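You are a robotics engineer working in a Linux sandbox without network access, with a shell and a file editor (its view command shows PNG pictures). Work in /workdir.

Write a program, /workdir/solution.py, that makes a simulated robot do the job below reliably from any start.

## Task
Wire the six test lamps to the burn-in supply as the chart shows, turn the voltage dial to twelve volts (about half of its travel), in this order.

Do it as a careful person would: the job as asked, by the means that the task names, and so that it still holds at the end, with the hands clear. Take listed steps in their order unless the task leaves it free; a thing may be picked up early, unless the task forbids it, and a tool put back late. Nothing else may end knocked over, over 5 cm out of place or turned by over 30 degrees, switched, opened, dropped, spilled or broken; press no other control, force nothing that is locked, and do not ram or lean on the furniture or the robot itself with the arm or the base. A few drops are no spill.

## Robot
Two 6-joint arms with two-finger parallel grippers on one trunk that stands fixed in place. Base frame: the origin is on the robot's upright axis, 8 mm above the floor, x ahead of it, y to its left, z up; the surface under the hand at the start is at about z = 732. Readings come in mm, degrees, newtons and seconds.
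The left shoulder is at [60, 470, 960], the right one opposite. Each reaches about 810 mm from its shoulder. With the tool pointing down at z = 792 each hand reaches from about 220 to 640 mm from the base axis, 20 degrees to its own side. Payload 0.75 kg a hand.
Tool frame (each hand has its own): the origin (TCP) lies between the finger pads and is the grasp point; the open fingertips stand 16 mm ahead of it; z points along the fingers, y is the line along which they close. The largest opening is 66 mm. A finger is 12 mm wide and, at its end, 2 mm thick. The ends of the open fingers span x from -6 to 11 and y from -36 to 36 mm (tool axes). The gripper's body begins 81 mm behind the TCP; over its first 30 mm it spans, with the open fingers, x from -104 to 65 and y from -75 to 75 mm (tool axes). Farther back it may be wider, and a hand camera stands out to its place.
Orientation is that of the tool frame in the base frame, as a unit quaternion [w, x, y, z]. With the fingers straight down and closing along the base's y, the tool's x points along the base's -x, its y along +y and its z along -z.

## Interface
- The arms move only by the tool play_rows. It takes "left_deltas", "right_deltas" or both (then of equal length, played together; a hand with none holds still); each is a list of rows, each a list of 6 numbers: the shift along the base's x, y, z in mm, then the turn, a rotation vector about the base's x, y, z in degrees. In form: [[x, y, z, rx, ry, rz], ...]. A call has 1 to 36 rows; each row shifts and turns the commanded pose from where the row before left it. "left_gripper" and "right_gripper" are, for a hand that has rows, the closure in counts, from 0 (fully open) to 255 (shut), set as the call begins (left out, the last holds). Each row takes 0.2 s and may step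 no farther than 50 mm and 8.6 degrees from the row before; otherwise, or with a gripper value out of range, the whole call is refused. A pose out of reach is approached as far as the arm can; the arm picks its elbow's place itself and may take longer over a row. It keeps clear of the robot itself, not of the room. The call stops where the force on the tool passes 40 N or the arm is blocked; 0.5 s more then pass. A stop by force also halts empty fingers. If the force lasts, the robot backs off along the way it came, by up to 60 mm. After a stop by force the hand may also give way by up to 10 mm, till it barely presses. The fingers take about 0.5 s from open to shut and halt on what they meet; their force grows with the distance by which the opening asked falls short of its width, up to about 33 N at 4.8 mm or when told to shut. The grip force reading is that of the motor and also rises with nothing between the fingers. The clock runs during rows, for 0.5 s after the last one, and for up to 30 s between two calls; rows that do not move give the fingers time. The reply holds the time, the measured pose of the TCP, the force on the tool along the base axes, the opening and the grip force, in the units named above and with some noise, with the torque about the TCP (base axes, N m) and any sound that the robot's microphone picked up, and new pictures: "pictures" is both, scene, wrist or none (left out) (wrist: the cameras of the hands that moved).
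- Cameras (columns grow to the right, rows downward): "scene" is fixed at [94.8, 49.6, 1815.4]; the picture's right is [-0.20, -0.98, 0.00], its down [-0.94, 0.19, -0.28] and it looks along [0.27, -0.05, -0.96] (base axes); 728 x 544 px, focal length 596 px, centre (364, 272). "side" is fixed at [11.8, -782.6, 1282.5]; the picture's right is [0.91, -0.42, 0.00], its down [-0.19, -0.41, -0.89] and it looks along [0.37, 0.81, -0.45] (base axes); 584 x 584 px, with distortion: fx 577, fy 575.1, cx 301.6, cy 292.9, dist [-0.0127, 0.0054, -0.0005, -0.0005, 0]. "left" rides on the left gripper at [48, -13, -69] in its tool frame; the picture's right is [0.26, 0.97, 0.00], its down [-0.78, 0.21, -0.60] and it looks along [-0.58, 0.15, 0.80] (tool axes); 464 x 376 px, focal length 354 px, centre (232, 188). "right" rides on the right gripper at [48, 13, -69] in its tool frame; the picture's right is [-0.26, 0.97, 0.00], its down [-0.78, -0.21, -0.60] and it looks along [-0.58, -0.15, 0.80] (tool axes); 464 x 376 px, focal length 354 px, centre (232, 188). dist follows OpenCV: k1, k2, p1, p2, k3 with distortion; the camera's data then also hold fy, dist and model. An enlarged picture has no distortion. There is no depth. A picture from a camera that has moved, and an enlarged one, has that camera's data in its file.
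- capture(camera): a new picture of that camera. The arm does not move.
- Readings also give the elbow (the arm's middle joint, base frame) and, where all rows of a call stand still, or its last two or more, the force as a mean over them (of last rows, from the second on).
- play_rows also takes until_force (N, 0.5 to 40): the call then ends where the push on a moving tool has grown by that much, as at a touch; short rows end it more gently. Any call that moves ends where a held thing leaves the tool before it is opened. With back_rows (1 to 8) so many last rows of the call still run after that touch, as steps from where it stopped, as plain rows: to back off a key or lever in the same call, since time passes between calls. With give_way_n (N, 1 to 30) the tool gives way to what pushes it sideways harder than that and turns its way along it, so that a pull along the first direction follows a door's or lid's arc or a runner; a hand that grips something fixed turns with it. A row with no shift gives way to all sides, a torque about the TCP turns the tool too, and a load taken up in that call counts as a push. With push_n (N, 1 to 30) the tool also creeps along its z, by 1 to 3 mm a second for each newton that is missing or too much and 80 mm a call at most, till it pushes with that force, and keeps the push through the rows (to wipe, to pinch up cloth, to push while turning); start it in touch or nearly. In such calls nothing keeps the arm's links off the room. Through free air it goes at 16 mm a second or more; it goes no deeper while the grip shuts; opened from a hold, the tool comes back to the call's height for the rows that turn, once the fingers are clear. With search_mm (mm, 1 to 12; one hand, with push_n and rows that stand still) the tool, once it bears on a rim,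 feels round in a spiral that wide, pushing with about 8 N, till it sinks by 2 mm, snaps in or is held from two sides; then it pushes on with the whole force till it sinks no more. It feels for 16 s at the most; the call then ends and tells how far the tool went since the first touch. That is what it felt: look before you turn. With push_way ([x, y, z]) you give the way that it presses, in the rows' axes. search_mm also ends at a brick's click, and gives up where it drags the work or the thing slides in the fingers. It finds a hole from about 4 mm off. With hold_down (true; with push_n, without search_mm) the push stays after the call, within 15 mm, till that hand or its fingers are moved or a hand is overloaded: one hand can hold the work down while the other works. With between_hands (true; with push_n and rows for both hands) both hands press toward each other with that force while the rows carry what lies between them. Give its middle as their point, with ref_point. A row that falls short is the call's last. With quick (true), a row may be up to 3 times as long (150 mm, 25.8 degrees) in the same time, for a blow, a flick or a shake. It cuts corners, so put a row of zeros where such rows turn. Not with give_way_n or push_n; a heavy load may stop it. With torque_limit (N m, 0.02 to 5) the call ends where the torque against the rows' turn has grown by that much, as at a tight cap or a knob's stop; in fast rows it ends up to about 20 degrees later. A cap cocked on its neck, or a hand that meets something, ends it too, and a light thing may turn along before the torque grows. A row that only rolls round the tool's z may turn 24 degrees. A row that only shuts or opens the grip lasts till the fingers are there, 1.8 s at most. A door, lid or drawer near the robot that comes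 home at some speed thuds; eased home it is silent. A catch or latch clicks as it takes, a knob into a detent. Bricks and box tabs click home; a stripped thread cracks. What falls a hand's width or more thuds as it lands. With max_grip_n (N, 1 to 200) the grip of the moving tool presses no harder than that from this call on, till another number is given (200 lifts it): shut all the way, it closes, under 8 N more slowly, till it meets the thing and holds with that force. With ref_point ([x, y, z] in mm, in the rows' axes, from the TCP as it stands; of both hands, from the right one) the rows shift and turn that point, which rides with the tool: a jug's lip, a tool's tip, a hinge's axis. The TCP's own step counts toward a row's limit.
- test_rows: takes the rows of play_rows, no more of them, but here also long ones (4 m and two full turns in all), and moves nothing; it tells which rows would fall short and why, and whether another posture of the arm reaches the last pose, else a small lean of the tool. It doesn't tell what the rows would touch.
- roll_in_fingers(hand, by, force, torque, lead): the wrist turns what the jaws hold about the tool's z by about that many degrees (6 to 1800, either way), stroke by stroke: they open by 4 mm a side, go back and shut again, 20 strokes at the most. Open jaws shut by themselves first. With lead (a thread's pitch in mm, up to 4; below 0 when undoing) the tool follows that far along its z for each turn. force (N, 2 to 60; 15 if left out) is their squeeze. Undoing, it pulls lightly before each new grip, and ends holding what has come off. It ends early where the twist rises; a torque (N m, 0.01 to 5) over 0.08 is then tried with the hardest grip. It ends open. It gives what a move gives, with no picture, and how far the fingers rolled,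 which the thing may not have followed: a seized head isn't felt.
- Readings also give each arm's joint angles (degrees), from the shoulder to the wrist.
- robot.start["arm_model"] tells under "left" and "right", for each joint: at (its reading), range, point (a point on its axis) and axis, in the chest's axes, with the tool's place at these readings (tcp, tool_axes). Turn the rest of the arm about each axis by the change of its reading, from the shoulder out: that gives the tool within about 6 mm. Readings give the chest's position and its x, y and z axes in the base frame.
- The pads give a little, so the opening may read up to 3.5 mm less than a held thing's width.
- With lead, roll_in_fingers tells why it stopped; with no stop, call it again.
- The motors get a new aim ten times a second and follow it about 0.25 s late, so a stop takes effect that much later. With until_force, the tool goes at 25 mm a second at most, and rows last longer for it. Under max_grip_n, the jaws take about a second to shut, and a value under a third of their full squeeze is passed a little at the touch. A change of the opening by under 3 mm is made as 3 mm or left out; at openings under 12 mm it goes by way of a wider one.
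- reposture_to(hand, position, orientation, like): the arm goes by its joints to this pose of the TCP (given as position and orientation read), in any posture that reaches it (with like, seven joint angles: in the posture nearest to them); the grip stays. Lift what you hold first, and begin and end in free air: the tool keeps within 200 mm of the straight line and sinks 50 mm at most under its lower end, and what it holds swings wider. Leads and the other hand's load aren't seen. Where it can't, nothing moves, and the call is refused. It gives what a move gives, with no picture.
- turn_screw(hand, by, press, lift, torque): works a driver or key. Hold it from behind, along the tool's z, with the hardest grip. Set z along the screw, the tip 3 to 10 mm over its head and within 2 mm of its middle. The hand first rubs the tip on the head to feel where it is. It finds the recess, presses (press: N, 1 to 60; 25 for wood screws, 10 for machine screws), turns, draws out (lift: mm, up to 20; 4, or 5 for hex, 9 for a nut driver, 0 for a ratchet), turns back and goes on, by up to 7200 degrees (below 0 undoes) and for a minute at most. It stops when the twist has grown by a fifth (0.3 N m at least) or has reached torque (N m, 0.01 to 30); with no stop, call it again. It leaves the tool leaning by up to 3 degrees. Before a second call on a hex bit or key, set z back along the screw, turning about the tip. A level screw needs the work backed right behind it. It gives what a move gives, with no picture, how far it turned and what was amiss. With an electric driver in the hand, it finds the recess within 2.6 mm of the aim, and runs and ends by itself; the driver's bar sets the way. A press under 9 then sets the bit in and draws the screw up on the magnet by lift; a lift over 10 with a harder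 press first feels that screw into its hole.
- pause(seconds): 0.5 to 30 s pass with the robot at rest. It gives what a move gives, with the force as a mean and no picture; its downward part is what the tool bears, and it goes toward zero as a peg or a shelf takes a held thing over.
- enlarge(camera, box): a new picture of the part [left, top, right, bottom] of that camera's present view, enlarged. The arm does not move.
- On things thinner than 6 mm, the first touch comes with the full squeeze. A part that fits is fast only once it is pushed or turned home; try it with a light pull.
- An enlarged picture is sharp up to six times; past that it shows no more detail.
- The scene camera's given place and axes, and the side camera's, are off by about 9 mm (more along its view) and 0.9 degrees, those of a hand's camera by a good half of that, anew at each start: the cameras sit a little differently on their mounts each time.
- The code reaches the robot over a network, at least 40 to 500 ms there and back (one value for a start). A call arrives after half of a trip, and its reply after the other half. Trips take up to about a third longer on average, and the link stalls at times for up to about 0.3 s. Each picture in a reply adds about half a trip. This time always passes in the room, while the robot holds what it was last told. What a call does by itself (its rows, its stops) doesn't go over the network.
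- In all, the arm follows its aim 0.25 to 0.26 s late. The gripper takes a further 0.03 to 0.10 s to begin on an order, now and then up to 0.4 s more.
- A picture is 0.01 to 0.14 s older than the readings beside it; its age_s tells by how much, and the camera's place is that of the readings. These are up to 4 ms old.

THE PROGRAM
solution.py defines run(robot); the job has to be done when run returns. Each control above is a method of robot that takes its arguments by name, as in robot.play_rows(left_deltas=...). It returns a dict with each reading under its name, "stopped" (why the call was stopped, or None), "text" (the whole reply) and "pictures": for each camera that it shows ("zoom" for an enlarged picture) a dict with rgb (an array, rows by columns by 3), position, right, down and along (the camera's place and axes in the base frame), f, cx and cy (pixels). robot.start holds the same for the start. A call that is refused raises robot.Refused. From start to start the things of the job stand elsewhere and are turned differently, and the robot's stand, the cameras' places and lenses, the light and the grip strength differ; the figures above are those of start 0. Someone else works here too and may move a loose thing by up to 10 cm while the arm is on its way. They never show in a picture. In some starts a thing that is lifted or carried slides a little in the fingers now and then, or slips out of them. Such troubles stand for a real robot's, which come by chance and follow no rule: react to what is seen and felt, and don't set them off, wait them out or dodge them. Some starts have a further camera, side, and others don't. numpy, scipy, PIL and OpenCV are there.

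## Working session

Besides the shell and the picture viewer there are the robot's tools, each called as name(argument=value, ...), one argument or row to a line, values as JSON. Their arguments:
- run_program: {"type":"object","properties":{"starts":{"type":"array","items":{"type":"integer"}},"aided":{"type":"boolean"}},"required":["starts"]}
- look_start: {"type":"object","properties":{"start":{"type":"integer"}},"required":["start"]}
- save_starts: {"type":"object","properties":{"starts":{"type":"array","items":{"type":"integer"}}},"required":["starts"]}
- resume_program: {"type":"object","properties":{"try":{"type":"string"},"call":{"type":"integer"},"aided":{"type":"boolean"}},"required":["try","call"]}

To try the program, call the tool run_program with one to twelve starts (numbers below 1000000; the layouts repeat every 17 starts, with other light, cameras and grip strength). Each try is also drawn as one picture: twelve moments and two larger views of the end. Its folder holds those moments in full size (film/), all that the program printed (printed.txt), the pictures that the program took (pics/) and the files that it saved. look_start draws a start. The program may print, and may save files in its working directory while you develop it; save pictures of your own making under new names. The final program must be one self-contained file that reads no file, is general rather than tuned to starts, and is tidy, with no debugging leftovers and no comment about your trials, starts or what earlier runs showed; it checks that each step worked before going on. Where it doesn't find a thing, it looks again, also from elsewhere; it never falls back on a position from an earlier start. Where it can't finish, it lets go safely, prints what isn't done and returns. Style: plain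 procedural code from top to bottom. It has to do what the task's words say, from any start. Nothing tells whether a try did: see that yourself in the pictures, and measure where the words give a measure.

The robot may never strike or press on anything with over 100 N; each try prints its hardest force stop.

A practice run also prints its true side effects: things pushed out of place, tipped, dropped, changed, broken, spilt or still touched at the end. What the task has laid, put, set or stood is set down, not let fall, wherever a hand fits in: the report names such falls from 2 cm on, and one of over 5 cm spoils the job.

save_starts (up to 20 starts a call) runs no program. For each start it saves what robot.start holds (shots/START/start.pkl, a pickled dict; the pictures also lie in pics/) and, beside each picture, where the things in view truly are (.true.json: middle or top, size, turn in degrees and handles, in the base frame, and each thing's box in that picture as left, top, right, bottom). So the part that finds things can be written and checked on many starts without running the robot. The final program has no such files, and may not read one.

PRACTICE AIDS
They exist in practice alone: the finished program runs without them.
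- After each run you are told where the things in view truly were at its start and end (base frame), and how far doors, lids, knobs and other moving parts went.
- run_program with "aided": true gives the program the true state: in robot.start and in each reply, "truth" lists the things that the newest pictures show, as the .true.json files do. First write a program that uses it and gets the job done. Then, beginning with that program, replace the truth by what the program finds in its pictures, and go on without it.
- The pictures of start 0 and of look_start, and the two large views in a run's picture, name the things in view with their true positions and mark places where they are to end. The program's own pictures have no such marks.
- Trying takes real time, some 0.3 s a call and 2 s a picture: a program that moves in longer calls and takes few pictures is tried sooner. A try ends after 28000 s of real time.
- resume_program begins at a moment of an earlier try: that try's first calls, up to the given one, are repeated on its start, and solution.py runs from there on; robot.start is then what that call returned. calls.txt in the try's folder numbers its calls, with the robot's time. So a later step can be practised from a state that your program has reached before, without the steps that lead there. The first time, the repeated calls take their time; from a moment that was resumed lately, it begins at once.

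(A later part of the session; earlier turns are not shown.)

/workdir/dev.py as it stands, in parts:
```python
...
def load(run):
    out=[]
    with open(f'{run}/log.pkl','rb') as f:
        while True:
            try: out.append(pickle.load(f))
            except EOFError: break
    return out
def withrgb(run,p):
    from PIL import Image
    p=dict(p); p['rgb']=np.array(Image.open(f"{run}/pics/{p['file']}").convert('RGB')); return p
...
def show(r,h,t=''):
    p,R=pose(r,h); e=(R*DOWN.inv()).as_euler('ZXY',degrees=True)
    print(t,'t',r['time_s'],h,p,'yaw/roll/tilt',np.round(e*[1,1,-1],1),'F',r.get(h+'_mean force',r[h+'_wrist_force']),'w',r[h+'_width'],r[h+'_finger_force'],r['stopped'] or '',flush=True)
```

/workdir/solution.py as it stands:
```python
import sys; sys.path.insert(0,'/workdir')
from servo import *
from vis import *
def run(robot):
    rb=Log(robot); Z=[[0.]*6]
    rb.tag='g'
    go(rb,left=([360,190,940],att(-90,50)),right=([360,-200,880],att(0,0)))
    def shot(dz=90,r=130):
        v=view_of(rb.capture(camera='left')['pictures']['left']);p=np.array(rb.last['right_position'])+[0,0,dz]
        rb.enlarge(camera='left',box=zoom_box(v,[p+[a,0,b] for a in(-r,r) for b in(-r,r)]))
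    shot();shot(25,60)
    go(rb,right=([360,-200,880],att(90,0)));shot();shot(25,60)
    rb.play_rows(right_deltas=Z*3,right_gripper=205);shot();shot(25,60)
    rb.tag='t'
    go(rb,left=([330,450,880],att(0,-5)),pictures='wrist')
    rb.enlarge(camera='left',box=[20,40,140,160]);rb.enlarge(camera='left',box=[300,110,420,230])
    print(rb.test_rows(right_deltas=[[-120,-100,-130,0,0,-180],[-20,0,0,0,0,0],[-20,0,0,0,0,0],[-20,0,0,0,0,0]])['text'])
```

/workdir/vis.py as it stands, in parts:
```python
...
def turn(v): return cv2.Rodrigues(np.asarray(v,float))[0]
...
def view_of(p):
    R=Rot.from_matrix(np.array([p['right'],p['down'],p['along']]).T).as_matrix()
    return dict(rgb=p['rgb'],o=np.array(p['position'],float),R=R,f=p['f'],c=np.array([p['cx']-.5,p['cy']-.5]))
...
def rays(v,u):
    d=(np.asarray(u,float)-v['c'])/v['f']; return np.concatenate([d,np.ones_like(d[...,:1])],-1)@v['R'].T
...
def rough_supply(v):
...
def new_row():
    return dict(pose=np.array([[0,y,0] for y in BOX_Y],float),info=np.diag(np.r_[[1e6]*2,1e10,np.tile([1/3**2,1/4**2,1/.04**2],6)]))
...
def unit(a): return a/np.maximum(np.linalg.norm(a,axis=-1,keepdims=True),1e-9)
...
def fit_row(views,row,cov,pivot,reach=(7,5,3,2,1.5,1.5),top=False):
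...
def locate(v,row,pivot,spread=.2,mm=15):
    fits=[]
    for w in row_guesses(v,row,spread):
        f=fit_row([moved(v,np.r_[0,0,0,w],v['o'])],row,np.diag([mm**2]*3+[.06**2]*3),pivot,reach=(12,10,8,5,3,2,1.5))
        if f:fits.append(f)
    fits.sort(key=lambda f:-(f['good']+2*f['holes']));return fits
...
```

View /workdir/start0/pics/000_scene.png

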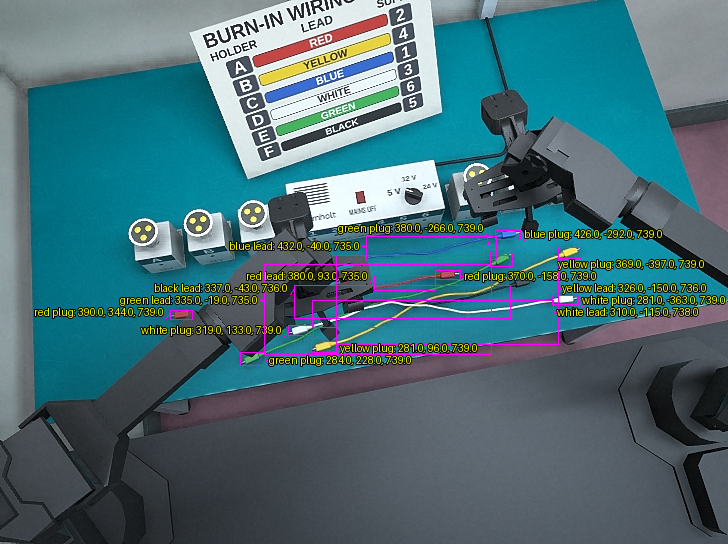

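View /workdir/start0/pics/000_side.png

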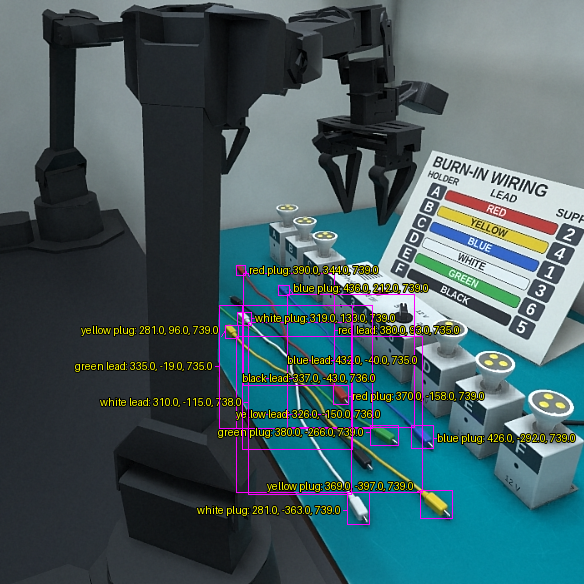

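```bash
cd /workdir && ls src v runs runs/005_start0 runs/005_start0/pics | head -220; cat mont.py pf.py t5.py; cat runs/005_start0/calls.txt | cut -c1-200 | head -60
```

```text
runs:
002_start1
003_start0
004_start0
005_start0
006_start0
006_start1
006_start13
006_start2
006_start4
006_start6
007_start0

runs/005_start0:
calls.txt
film
film.png
log.pkl
pics
printed.txt
solution.py

runs/005_start0/pics:
000_left.json
000_left.png
000_right.json
000_right.png
000_scene.json
000_scene.png
000_side.json
000_side.png
009_right.json
009_right.png
016_right.json
016_right.png
017_zoom.json
017_zoom.png
018_right.json
018_right.png
021_right.json
021_right.png
027_right.json
027_right.png
028_zoom.json
028_zoom.png
031_left.json
031_left.png
032_zoom.json
032_zoom.png
035_left.json
035_left.png
036_zoom.json
036_zoom.png
038_left.json
038_left.png
039_zoom.json
039_zoom.png
042_left.json
042_left.png
043_zoom.json
043_zoom.png
044_zoom.json
044_zoom.png
045_scene.json
045_scene.png

src:

v:
a.png
b.png
m0.png
m1.png
m2.png
#!/usr/bin/env python3
"""mont.py out cols [-r] [-s scale] files...  (-r rotates 180)"""
import sys
from PIL import Image, ImageDraw
a=sys.argv[1:]
out=a.pop(0); cols=int(a.pop(0)); rot=False; sc=1
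while a[0].startswith('-'):
    k=a.pop(0)
    if k=='-r': rot=True
    if k=='-s': sc=float(a.pop(0))
ims=[]
for f in a:
    im=Image.open(f).convert('RGB')
    if rot: im=im.rotate(180)
    if sc!=1: im=im.resize((int(im.width*sc),int(im.height*sc)),Image.LANCZOS)
    ImageDraw.Draw(im).text((2,2),f.split('/')[-1][:-4],fill=(255,255,0))
    ims.append(im)
w=max(i.width for i in ims);h=max(i.height for i in ims)
M=Image.new('RGB',(w*min(cols,len(ims)),h*((len(ims)+cols-1)//cols)))
for k,i in enumerate(ims): M.paste(i,((k%cols)*w,(k//cols)*h))
M.save('/workdir/v/'+out+'.png')
#!/usr/bin/env python3
import sys
from dev import *
run,tag=sys.argv[1:3]; cam=sys.argv[3] if len(sys.argv)>3 else None
print(*[f"{run}/pics/{p['file']}" for e in load(run) if str(e['tag']).startswith(tag) for c,p in e['reply']['pictures'].items() if cam in(None,c)])
import sys
from dev import *; from vis import *
np.set_printoptions(precision=1,suppress=True,linewidth=200)
ALL={}
for s in (0,1,2,4,6,13):
    run=f'runs/006_start{s}';L=load(run);v=view_of(withrgb(run,L[0]['reply']['pictures']['scene']));sc,x,y,yaw=rough_supply(v)
    Rb=turn([0,0,yaw]);tb=np.array([x,y,740.]);inb=lambda v:dict(v,o=Rb.T@(v['o']-tb),R=Rb.T@v['R'])
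    row=new_row();Z=[inb(view_of(withrgb(run,e['reply']['pictures']['zoom']))) for e in L if e['tag']=='row']
    f=fit_row(Z,row,np.diag([15**2]*3+[.01**2]*2+[.03**2]),np.array([50,0,84.]),top=True,reach=(10,7,5,3,2,2))
    Rn=v['R']@f['views'][0]['R'].T;tb=v['o']-Rn@f['views'][0]['o'];Rb=turn([0,0,turn_of(Rn)[2]])
    print(s,'scene',f['good'],f['found'],f['tried'],tb,np.degrees(turn_of(Rn)))
    ims=[];out=[];RES=[]
    for rep in range(2):
      for e in L:
        if e['tag']!='cal':continue
        for h,p in e['reply']['pictures'].items():
            v=inb(view_of(withrgb(run,p)));tp=Rb.T@(pose(e['reply'],h)[0]-tb);t=time.time();F=locate(v,row,tp);f=F[0] if F else None
            if f is None:continue
            if f['good']>60 and f['holes']>=10 and f['good']>.7*f['found']:
                if rep==0:row=dict(pose=f['pose'],info=f['info'])
                else:
                    out.append((h,e['reply'],p,f['views'][0]['o'],f['views'][0]['R'],f['cov'],tp))
                    RES.append(np.c_[EDGES[f['ii'],9],EDGES[f['ii'],10]>0,f['res']/f['dbg'][0][2]])
            if rep and s==1:
                w=f['views'][0];Rr=w['R']@v['R'].T
                print(e['n'],h[0],f['good'],f['found'],f['tried'],f['holes'],[g['good']+2*g['holes'] for g in F],w['o']+Rr@(tp-v['o'])-tp,np.degrees(turn_of(Rr)),round(time.time()-t,2));ims.append(draw(f)[::-1,::-1])
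    print(len(out),(row['pose']*[1,1,57.3]).ravel());RES=np.vstack(RES)
    print([[round(float(np.median(RES[(RES[:,0]==k)&(RES[:,1]==b),2])),2) for k in range(6)] for b in(0,1)])
    ALL[s]=(Rb,tb,out)
    if s==1:cv2.imwrite('v/a.png',np.vstack([np.hstack(ims[4*i:4*i+4]) for i in(0,1,3)])[...,::-1])
pickle.dump(ALL,open('cal.pkl','wb'))
1 2.4 s play_rows
2 5.0 s play_rows
3 6.5 s play_rows
4 7.9 s play_rows
5 9.4 s play_rows
6 10.9 s play_rows
7 11.4 s capture
8 14.1 s play_rows
9 15.5 s play_rows
10 16.9 s play_rows
11 18.4 s play_rows
12 19.9 s play_rows
13 20.4 s capture
14 21.2 s enlarge
15 23.6 s play_rows
16 25.7 s play_rows
17 26.2 s capture
18 30.4 s play_rows
19 31.8 s play_rows
20 33.3 s play_rows
21 34.7 s play_rows
22 35.2 s capture
23 36.0 s enlarge
24 39.4 s play_rows
25 39.9 s capture
26 40.6 s enlarge
27 42.7 s play_rows
28 43.2 s capture
29 44.0 s enlarge
30 46.2 s play_rows
31 46.7 s capture
32 47.5 s enlarge
33 49.7 s play_rows
34 50.2 s capture
35 51.0 s enlarge
36 51.8 s enlarge
37 52.6 s capture
```

```bash
cd /workdir && P=runs/005_start0/pics; python mont.py a 4 -r $P/016_right.png $P/017_zoom.png $P/021_right.png $P/027_right.png $P/028_zoom.png $P/031_left.png $P/032_zoom.png $P/035_left.png $P/036_zoom.png $P/039_zoom.png $P/043_zoom.png $P/044_zoom.png; cat runs/005_start0/solution.py; python -c "
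import pickle
s=pickle.load(open('shots/0/start.pkl','rb'))
print(s.keys()); print(s['arm_model'])
"; cat shots/0/pics/*scene.true.json | head -c 1800
```

```text
import sys; sys.path.insert(0,'/workdir')
from servo import *
def run(robot):
    rb=Log(robot); L=mkarm(rb,'left');R=mkarm(rb,'right'); Z=[[0.]*6]
    goto(R,[369,-153,900],att(-45,15),n=0)
    goto(R,[369,-153,800],att(-93,15),right_gripper=130); rb.capture(camera='right')
    goto(R,[369,-153,751],att(-93,15),step=10); rb.capture(camera='right')
    rb.enlarge(camera='side',box=[260,260,420,420])
    r=rb.play_rows(right_deltas=Z*4,right_gripper=255,pictures='wrist'); show(r,'right')
    goto(R,[369,-153,800],att(-93,15),n=0); rb.capture(camera='right')
    goto(R,[435,-92,782],att(0,15)); rb.capture(camera='right'); rb.enlarge(camera='right',box=[152,90,312,220])
    for P,A in (([380,110,830],att(-60,15)),([330,60,820],att(-50,20)),([380,80,790],att(-65,35)),([340,120,860],att(-70,30))):
        goto(L,P,A,n=0); p=rb.capture(camera='left')['pictures']['left']
        c=np.array([p['right'],p['down'],p['along']])@(np.array([455,-92,772])-p['position']);u=c[:2]/c[2]*p['f']+[232,188]
        rb.enlarge(camera='left',box=[int(u[0]-75),int(u[1]-60),int(u[0]+75),int(u[1]+60)])
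    rb.enlarge(camera='side',box=[240,200,460,420]);rb.capture(camera='scene')
    print(time.time()-rb.t0)
dict_keys(['stopped', 'text', 'time_s', 'left_position', 'left_orientation', 'left_wrist_force', 'left_wrist_torque', 'left_width', 'left_finger_force', 'left_joint angles', 'left_elbow', 'right_position', 'right_orientation', 'right_wrist_force', 'right_wrist_torque', 'right_width', 'right_finger_force', 'right_joint angles', 'right_elbow', 'chest position', 'chest axes', 'pictures', 'arm_model'])
{'left': {'at': [60.6, 18.14, 0.01, 66.03, 0.05, 96.68, 60.54], 'range': [[-175.0, 175.0], [-104.0, 70.0], [0.0, 0.0], [2.0, 178.0], [-175.0, 175.0], [-105.0, 126.0], [-175.0, 175.0]], 'point': [[60.0, 470.0, -48.1], [60.0, 470.0, 0.0], [60.0, 470.0, 0.0], [133.6, 339.3, 266.6], [231.3, 166.0, 286.9], [280.2, 79.3, 297.1], [279.3, 80.6, 192.3]], 'axis': [[0.0, 0.0, -1.0], [0.8712, 0.4909, 0.0], [0.0, 0.0, 0.0], [0.8712, 0.4909, 0.0], [-0.4884, 0.8667, -0.1017], [0.8712, 0.4909, -0.0009], [0.008, -0.0123, 0.9999]], 'slides': [False, False, False, False, False, False, False], 'tcp': [278.6, 81.8, 97.3], 'tool_axes': [[-1.0, 0.0003, 0.0072], [0.0004, 0.9999, 0.0123], [-0.0072, 0.0123, -0.9999]]}, 'right': {'at': [40.78, 8.41, 0.0, 79.7, 0.13, 92.72, 40.65], 'range': [[-175.0, 175.0], [-104.0, 70.0], [0.0, 0.0], [2.0, 178.0], [-175.0, 175.0], [-105.0, 126.0], [-175.0, 175.0]], 'point': [[60.0, -470.0, -48.0], [60.0, -470.0, 0.0], [60.0, -470.0, 0.0], [137.8, -402.9, 288.1], [289.2, -272.3, 294.7], [364.9, -207.0, 298.0], [363.6, -207.8, 193.3]], 'axis': [[0.0, 0.0, 1.0], [-0.6532, 0.7572, 0.0], [0.0, 0.0, 0.0], [-0.6532, 0.7572, 0.0], [0.7568, 0.6528, 0.0331], [-0.6532, 0.7572, 0.0023], [-0.0123, -0.0076, -0.9999]], 'slides': [False, False, False, False, False, False, False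], 'tcp': [362.5, -208.6, 98.3], 'tool_axes': [[-0.9999, -0.0016, 0.0116], [-0.0017, 1.0, -0.0076], [-0.0115, -0.0076, -0.9999]]}}
{"time_s": 0.0, "things": [{"name": "red lead", "centre": [380.0, 93.0, 735.0], "corners": [[389.0, 322.0, 739.0], [389.0, 322.0, 739.0], [372.0, -136.0, 739.0], [372.0, -136.0, 739.0]], "top_z": 739.0, "box": [374, 275, 435, 290]}, {"name": "red plug", "centre": [390.0, 344.0, 739.0], "size": [13.0, 13.0, 48.0], "yaw": -97.0, "tilt": 90, "foot_top_z": [732.0, 745.0], "box": [170, 310, 192, 319]}, {"name": "red plug", "centre": [370.0, -158.0, 739.0], "size": [13.0, 13.0, 48.0], "yaw": -35.0, "tilt": 90, "foot_top_z": [732.0, 745.0], "box": [435, 270, 460, 279]}, {"name": "yellow lead", "centre": [326.0, -150.0, 736.0], "corners": [[365.0, -376.0, 739.0], [283.0, 75.0, 739.0], [283.0, 75.0, 739.0], [365.0, -376.0, 739.0]], "top_z": 739.0, "box": [336, 255, 558, 344]}, {"name": "yellow plug", "centre": [281.0, 96.0, 739.0], "size": [13.0, 13.0, 48.0], "yaw": -5.0, "tilt": 90, "foot_top_z": [732.0, 745.0], "box": [311, 341, 336, 352]}, {"name": "yellow plug", "centre": [369.0, -397.0, 739.0], "size": [13.0, 13.0, 48.0], "yaw": -101.0, "tilt": 90, "foot_top_z": [732.0, 745.0], "box": [558, 247, 581, 258]}, {"name": "blue lead", "centre": [432.0, -40.0, 735.0], "corners": [[427.0, -270.0, 739.0], [436.0, 190.0, 739.0], [436.0, 190.0, 739.0], [427.0, -270.0, 739.0]], "top_z": 739.0, "box": [366, 236, 496, 259]}, {"name": "blue plug", "centre": [436.0, 212.0, 739.0], "size": [13.0, 13.0, 48.0], "yaw": -75.0, "tilt": 90, "foot_top_z": [732.0, 745.0]}, {"name": "blue plug", "centre": [426.0, -292.0, 739.0], "size": [13.0, 13.0, 48.0], "yaw": -77.0, "tilt": 90, "foot_top_z": [732.0, 745.0], "box": [495, 230, 520, 239]}, {"name": "white lead", "centre":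 [310.0, -115.0, 738.0], "corners": [[322.0, 112.0, 739.0], [322.0, 112.0, 739.0], [283.0, -341.0, 739.0], [283.0, -341.0, 739.0]
```

View /workdir/v/a.png

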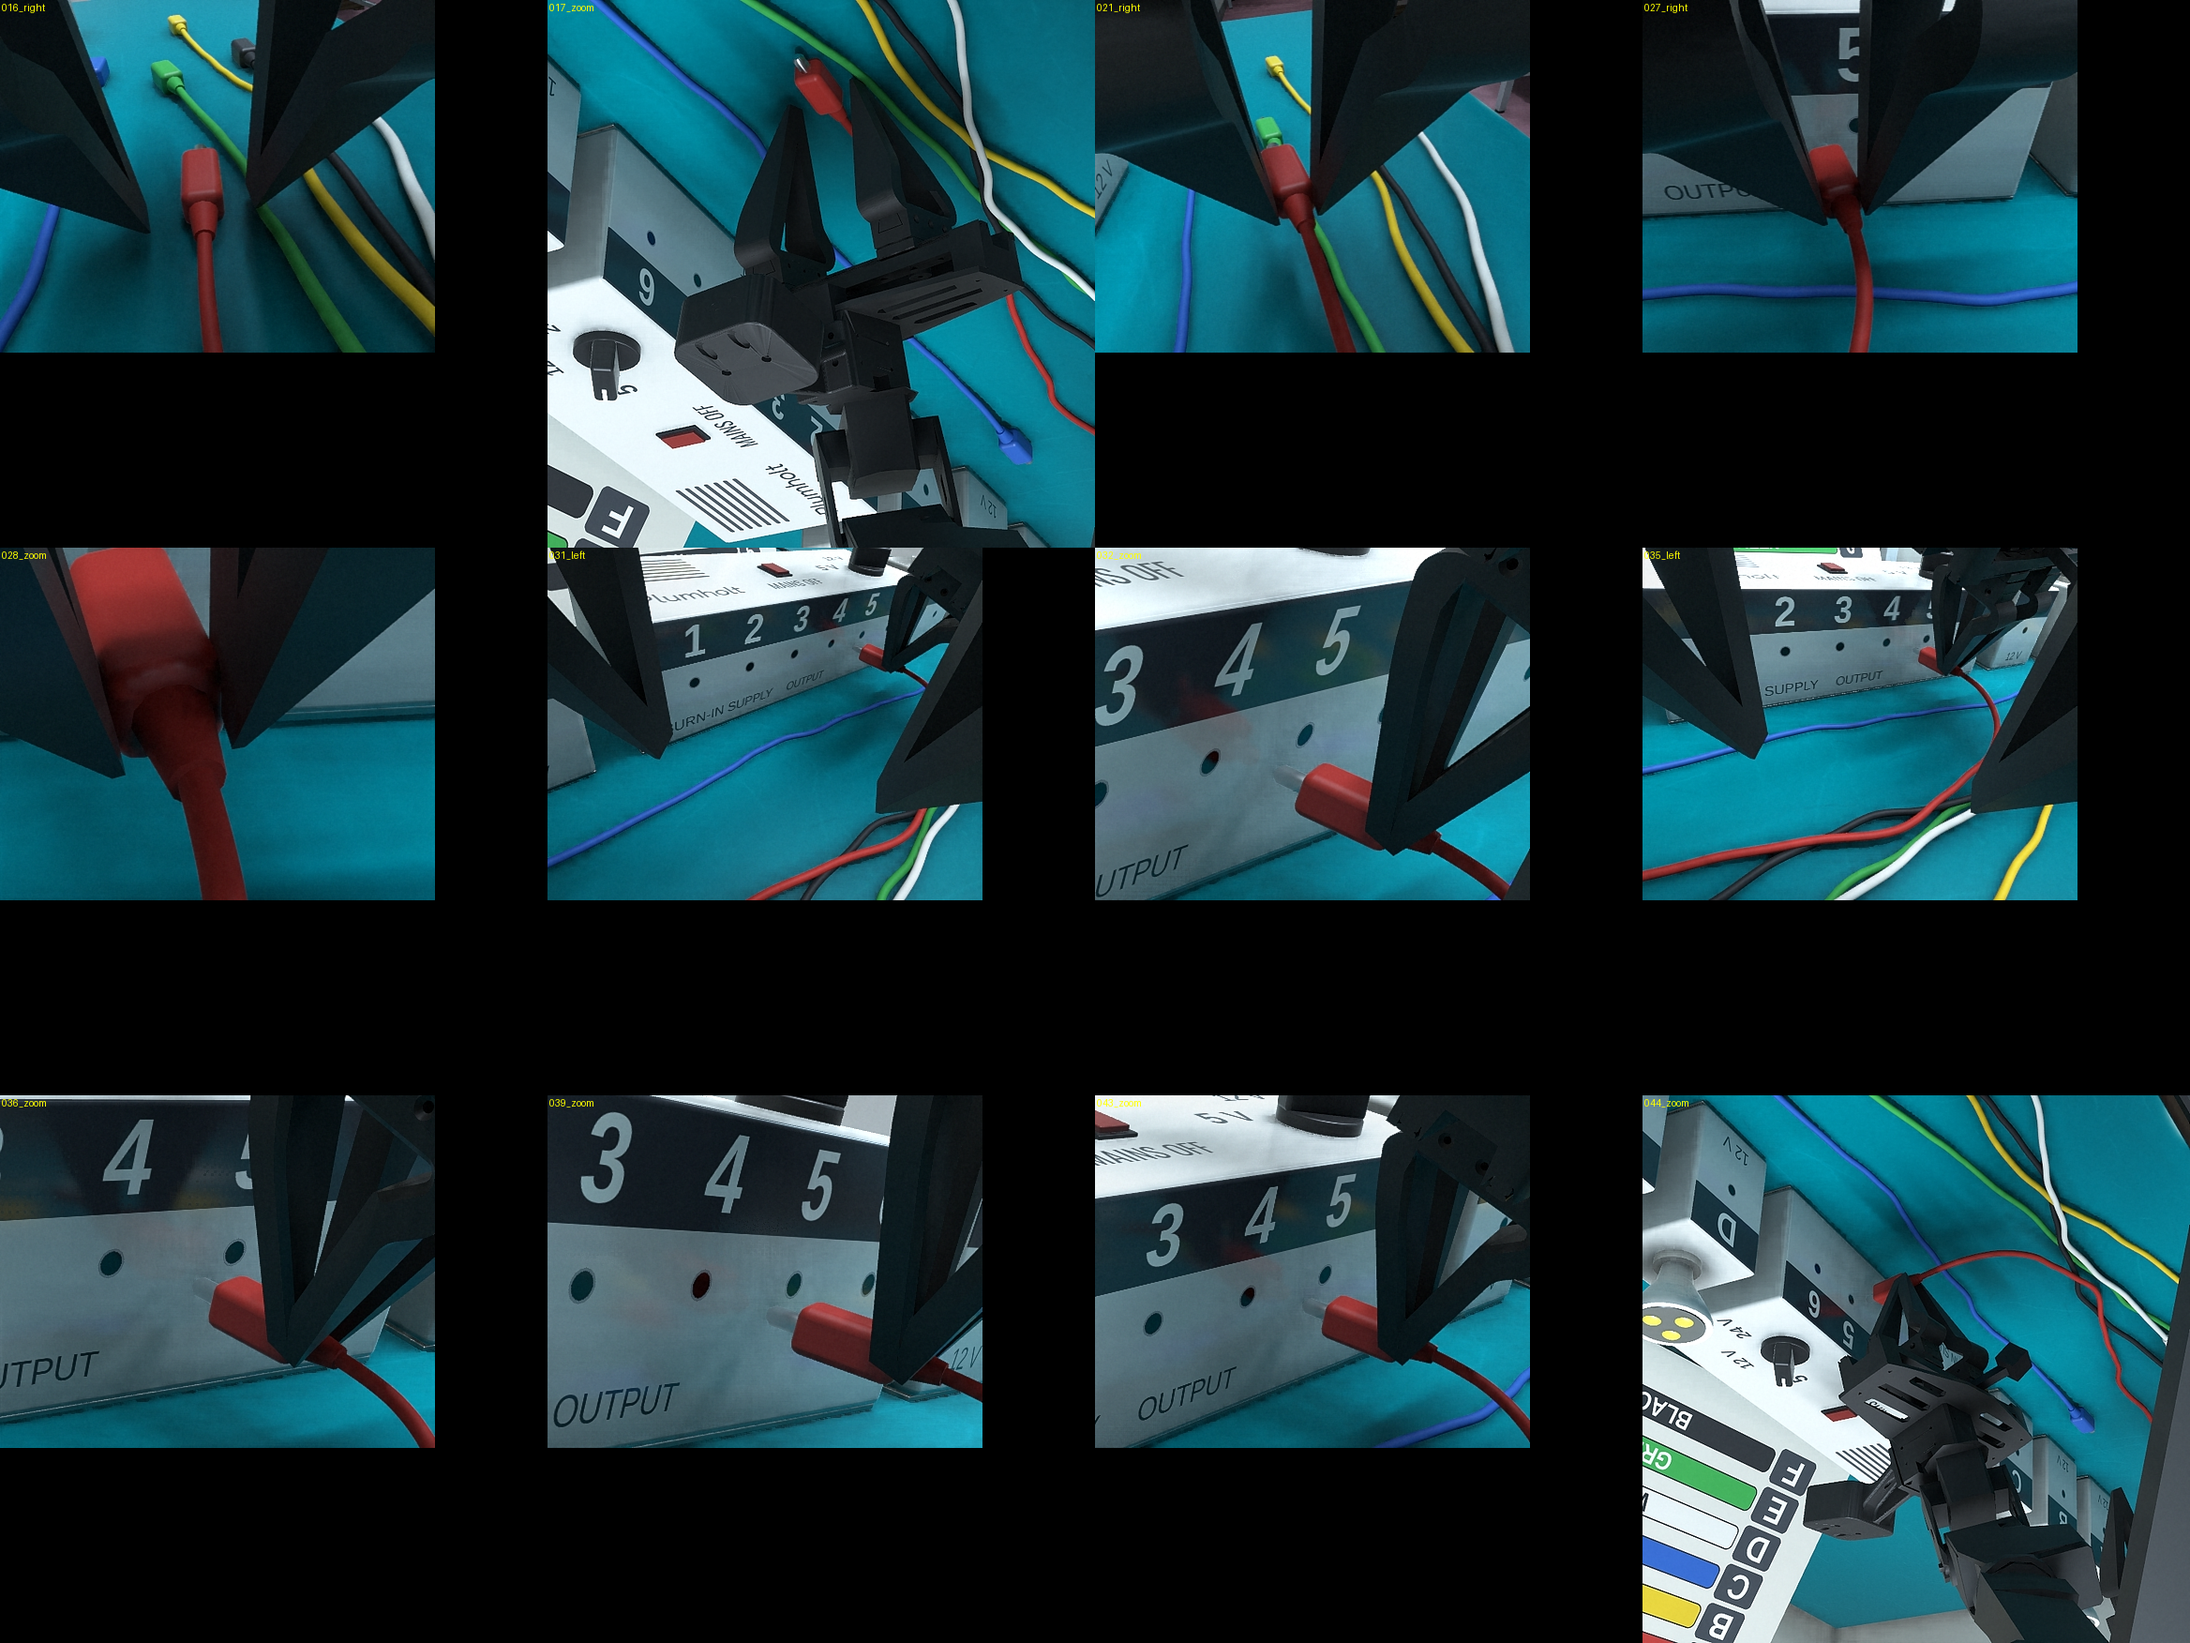

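```bash
cd /workdir && cat > t1.py <<'E'
from dev import *; from vis import *
np.set_printoptions(precision=1,suppress=True,linewidth=200)
run='runs/005_start0';L=load(run)
v=view_of(withrgb('runs/006_start0',load('runs/006_start0')[0]['reply']['pictures']['scene']));sc,x,y,yaw=rough_supply(v);print(x,y,yaw*57.3)
Rb=turn([0,0,yaw]);tb=np.array([x,y,732.]);inb=lambda v:dict(v,o=Rb.T@(v['o']-tb),R=Rb.T@v['R'])
row=new_row();row['info']=np.eye(21)*1e10
pick={'032':(1289,779,2,1),'036':(196,1298,0,2),'039':(776,1325,1,2),'043':(1316,1314,2,2)}
A=np.zeros((3,3));b=np.zeros(3)
for e in L:
  for c,p in e['reply']['pictures'].items():
    v=inb(view_of(withrgb(run,p)))
    if c=='left':
        f=locate(v,row,v['o'],spread=.1)[0];w=f['views'][0];print(f['good'],f['found'],f['holes'],w['o'],v['o'])
    if p['file'][:3] in pick:
        f=fit_row([w,dict(v,o=w['o'],R=w['R'])],row,np.diag([5**2]*3+[.03**2]*3),w['o'],reach=(3,2,1.5));z=f['views'][1]
        a=pick[p['file'][:3]];u=np.array([463,375])-(np.array(a[:2])*2336/2212-584*np.array(a[2:]));d=unit(rays(z,u));M=np.eye(3)-np.outer(d,d);A+=M;b+=M@z['o']
print(np.linalg.solve(A,b))
for e in L[-6:]:
    if 'right_position' in e['reply']:show(e['reply'],'right')
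E
python t1.py
```

```text
466.0 -36.0 0.0
238 246 83 [-146.2  193.6  153. ] [-128.6  199.3  151.3]
194 212 60 [-204.9  137.3  132.8] [-188.   144.6  134.7]
246 264 60 [-145.1  181.2   82.8] [-131.6  184.1   85.9]
251 271 59 [-177.   221.3  162.7] [-162.8  226.2  162.1]
[ -4.  -47.5  35.8]
 t 49.7 right [434.5 -92.  781.8] yaw/roll/tilt [ 0.1 -0.1 14.9] F [9.1, 10.7, -5.6] w 11.9 33.1 
```

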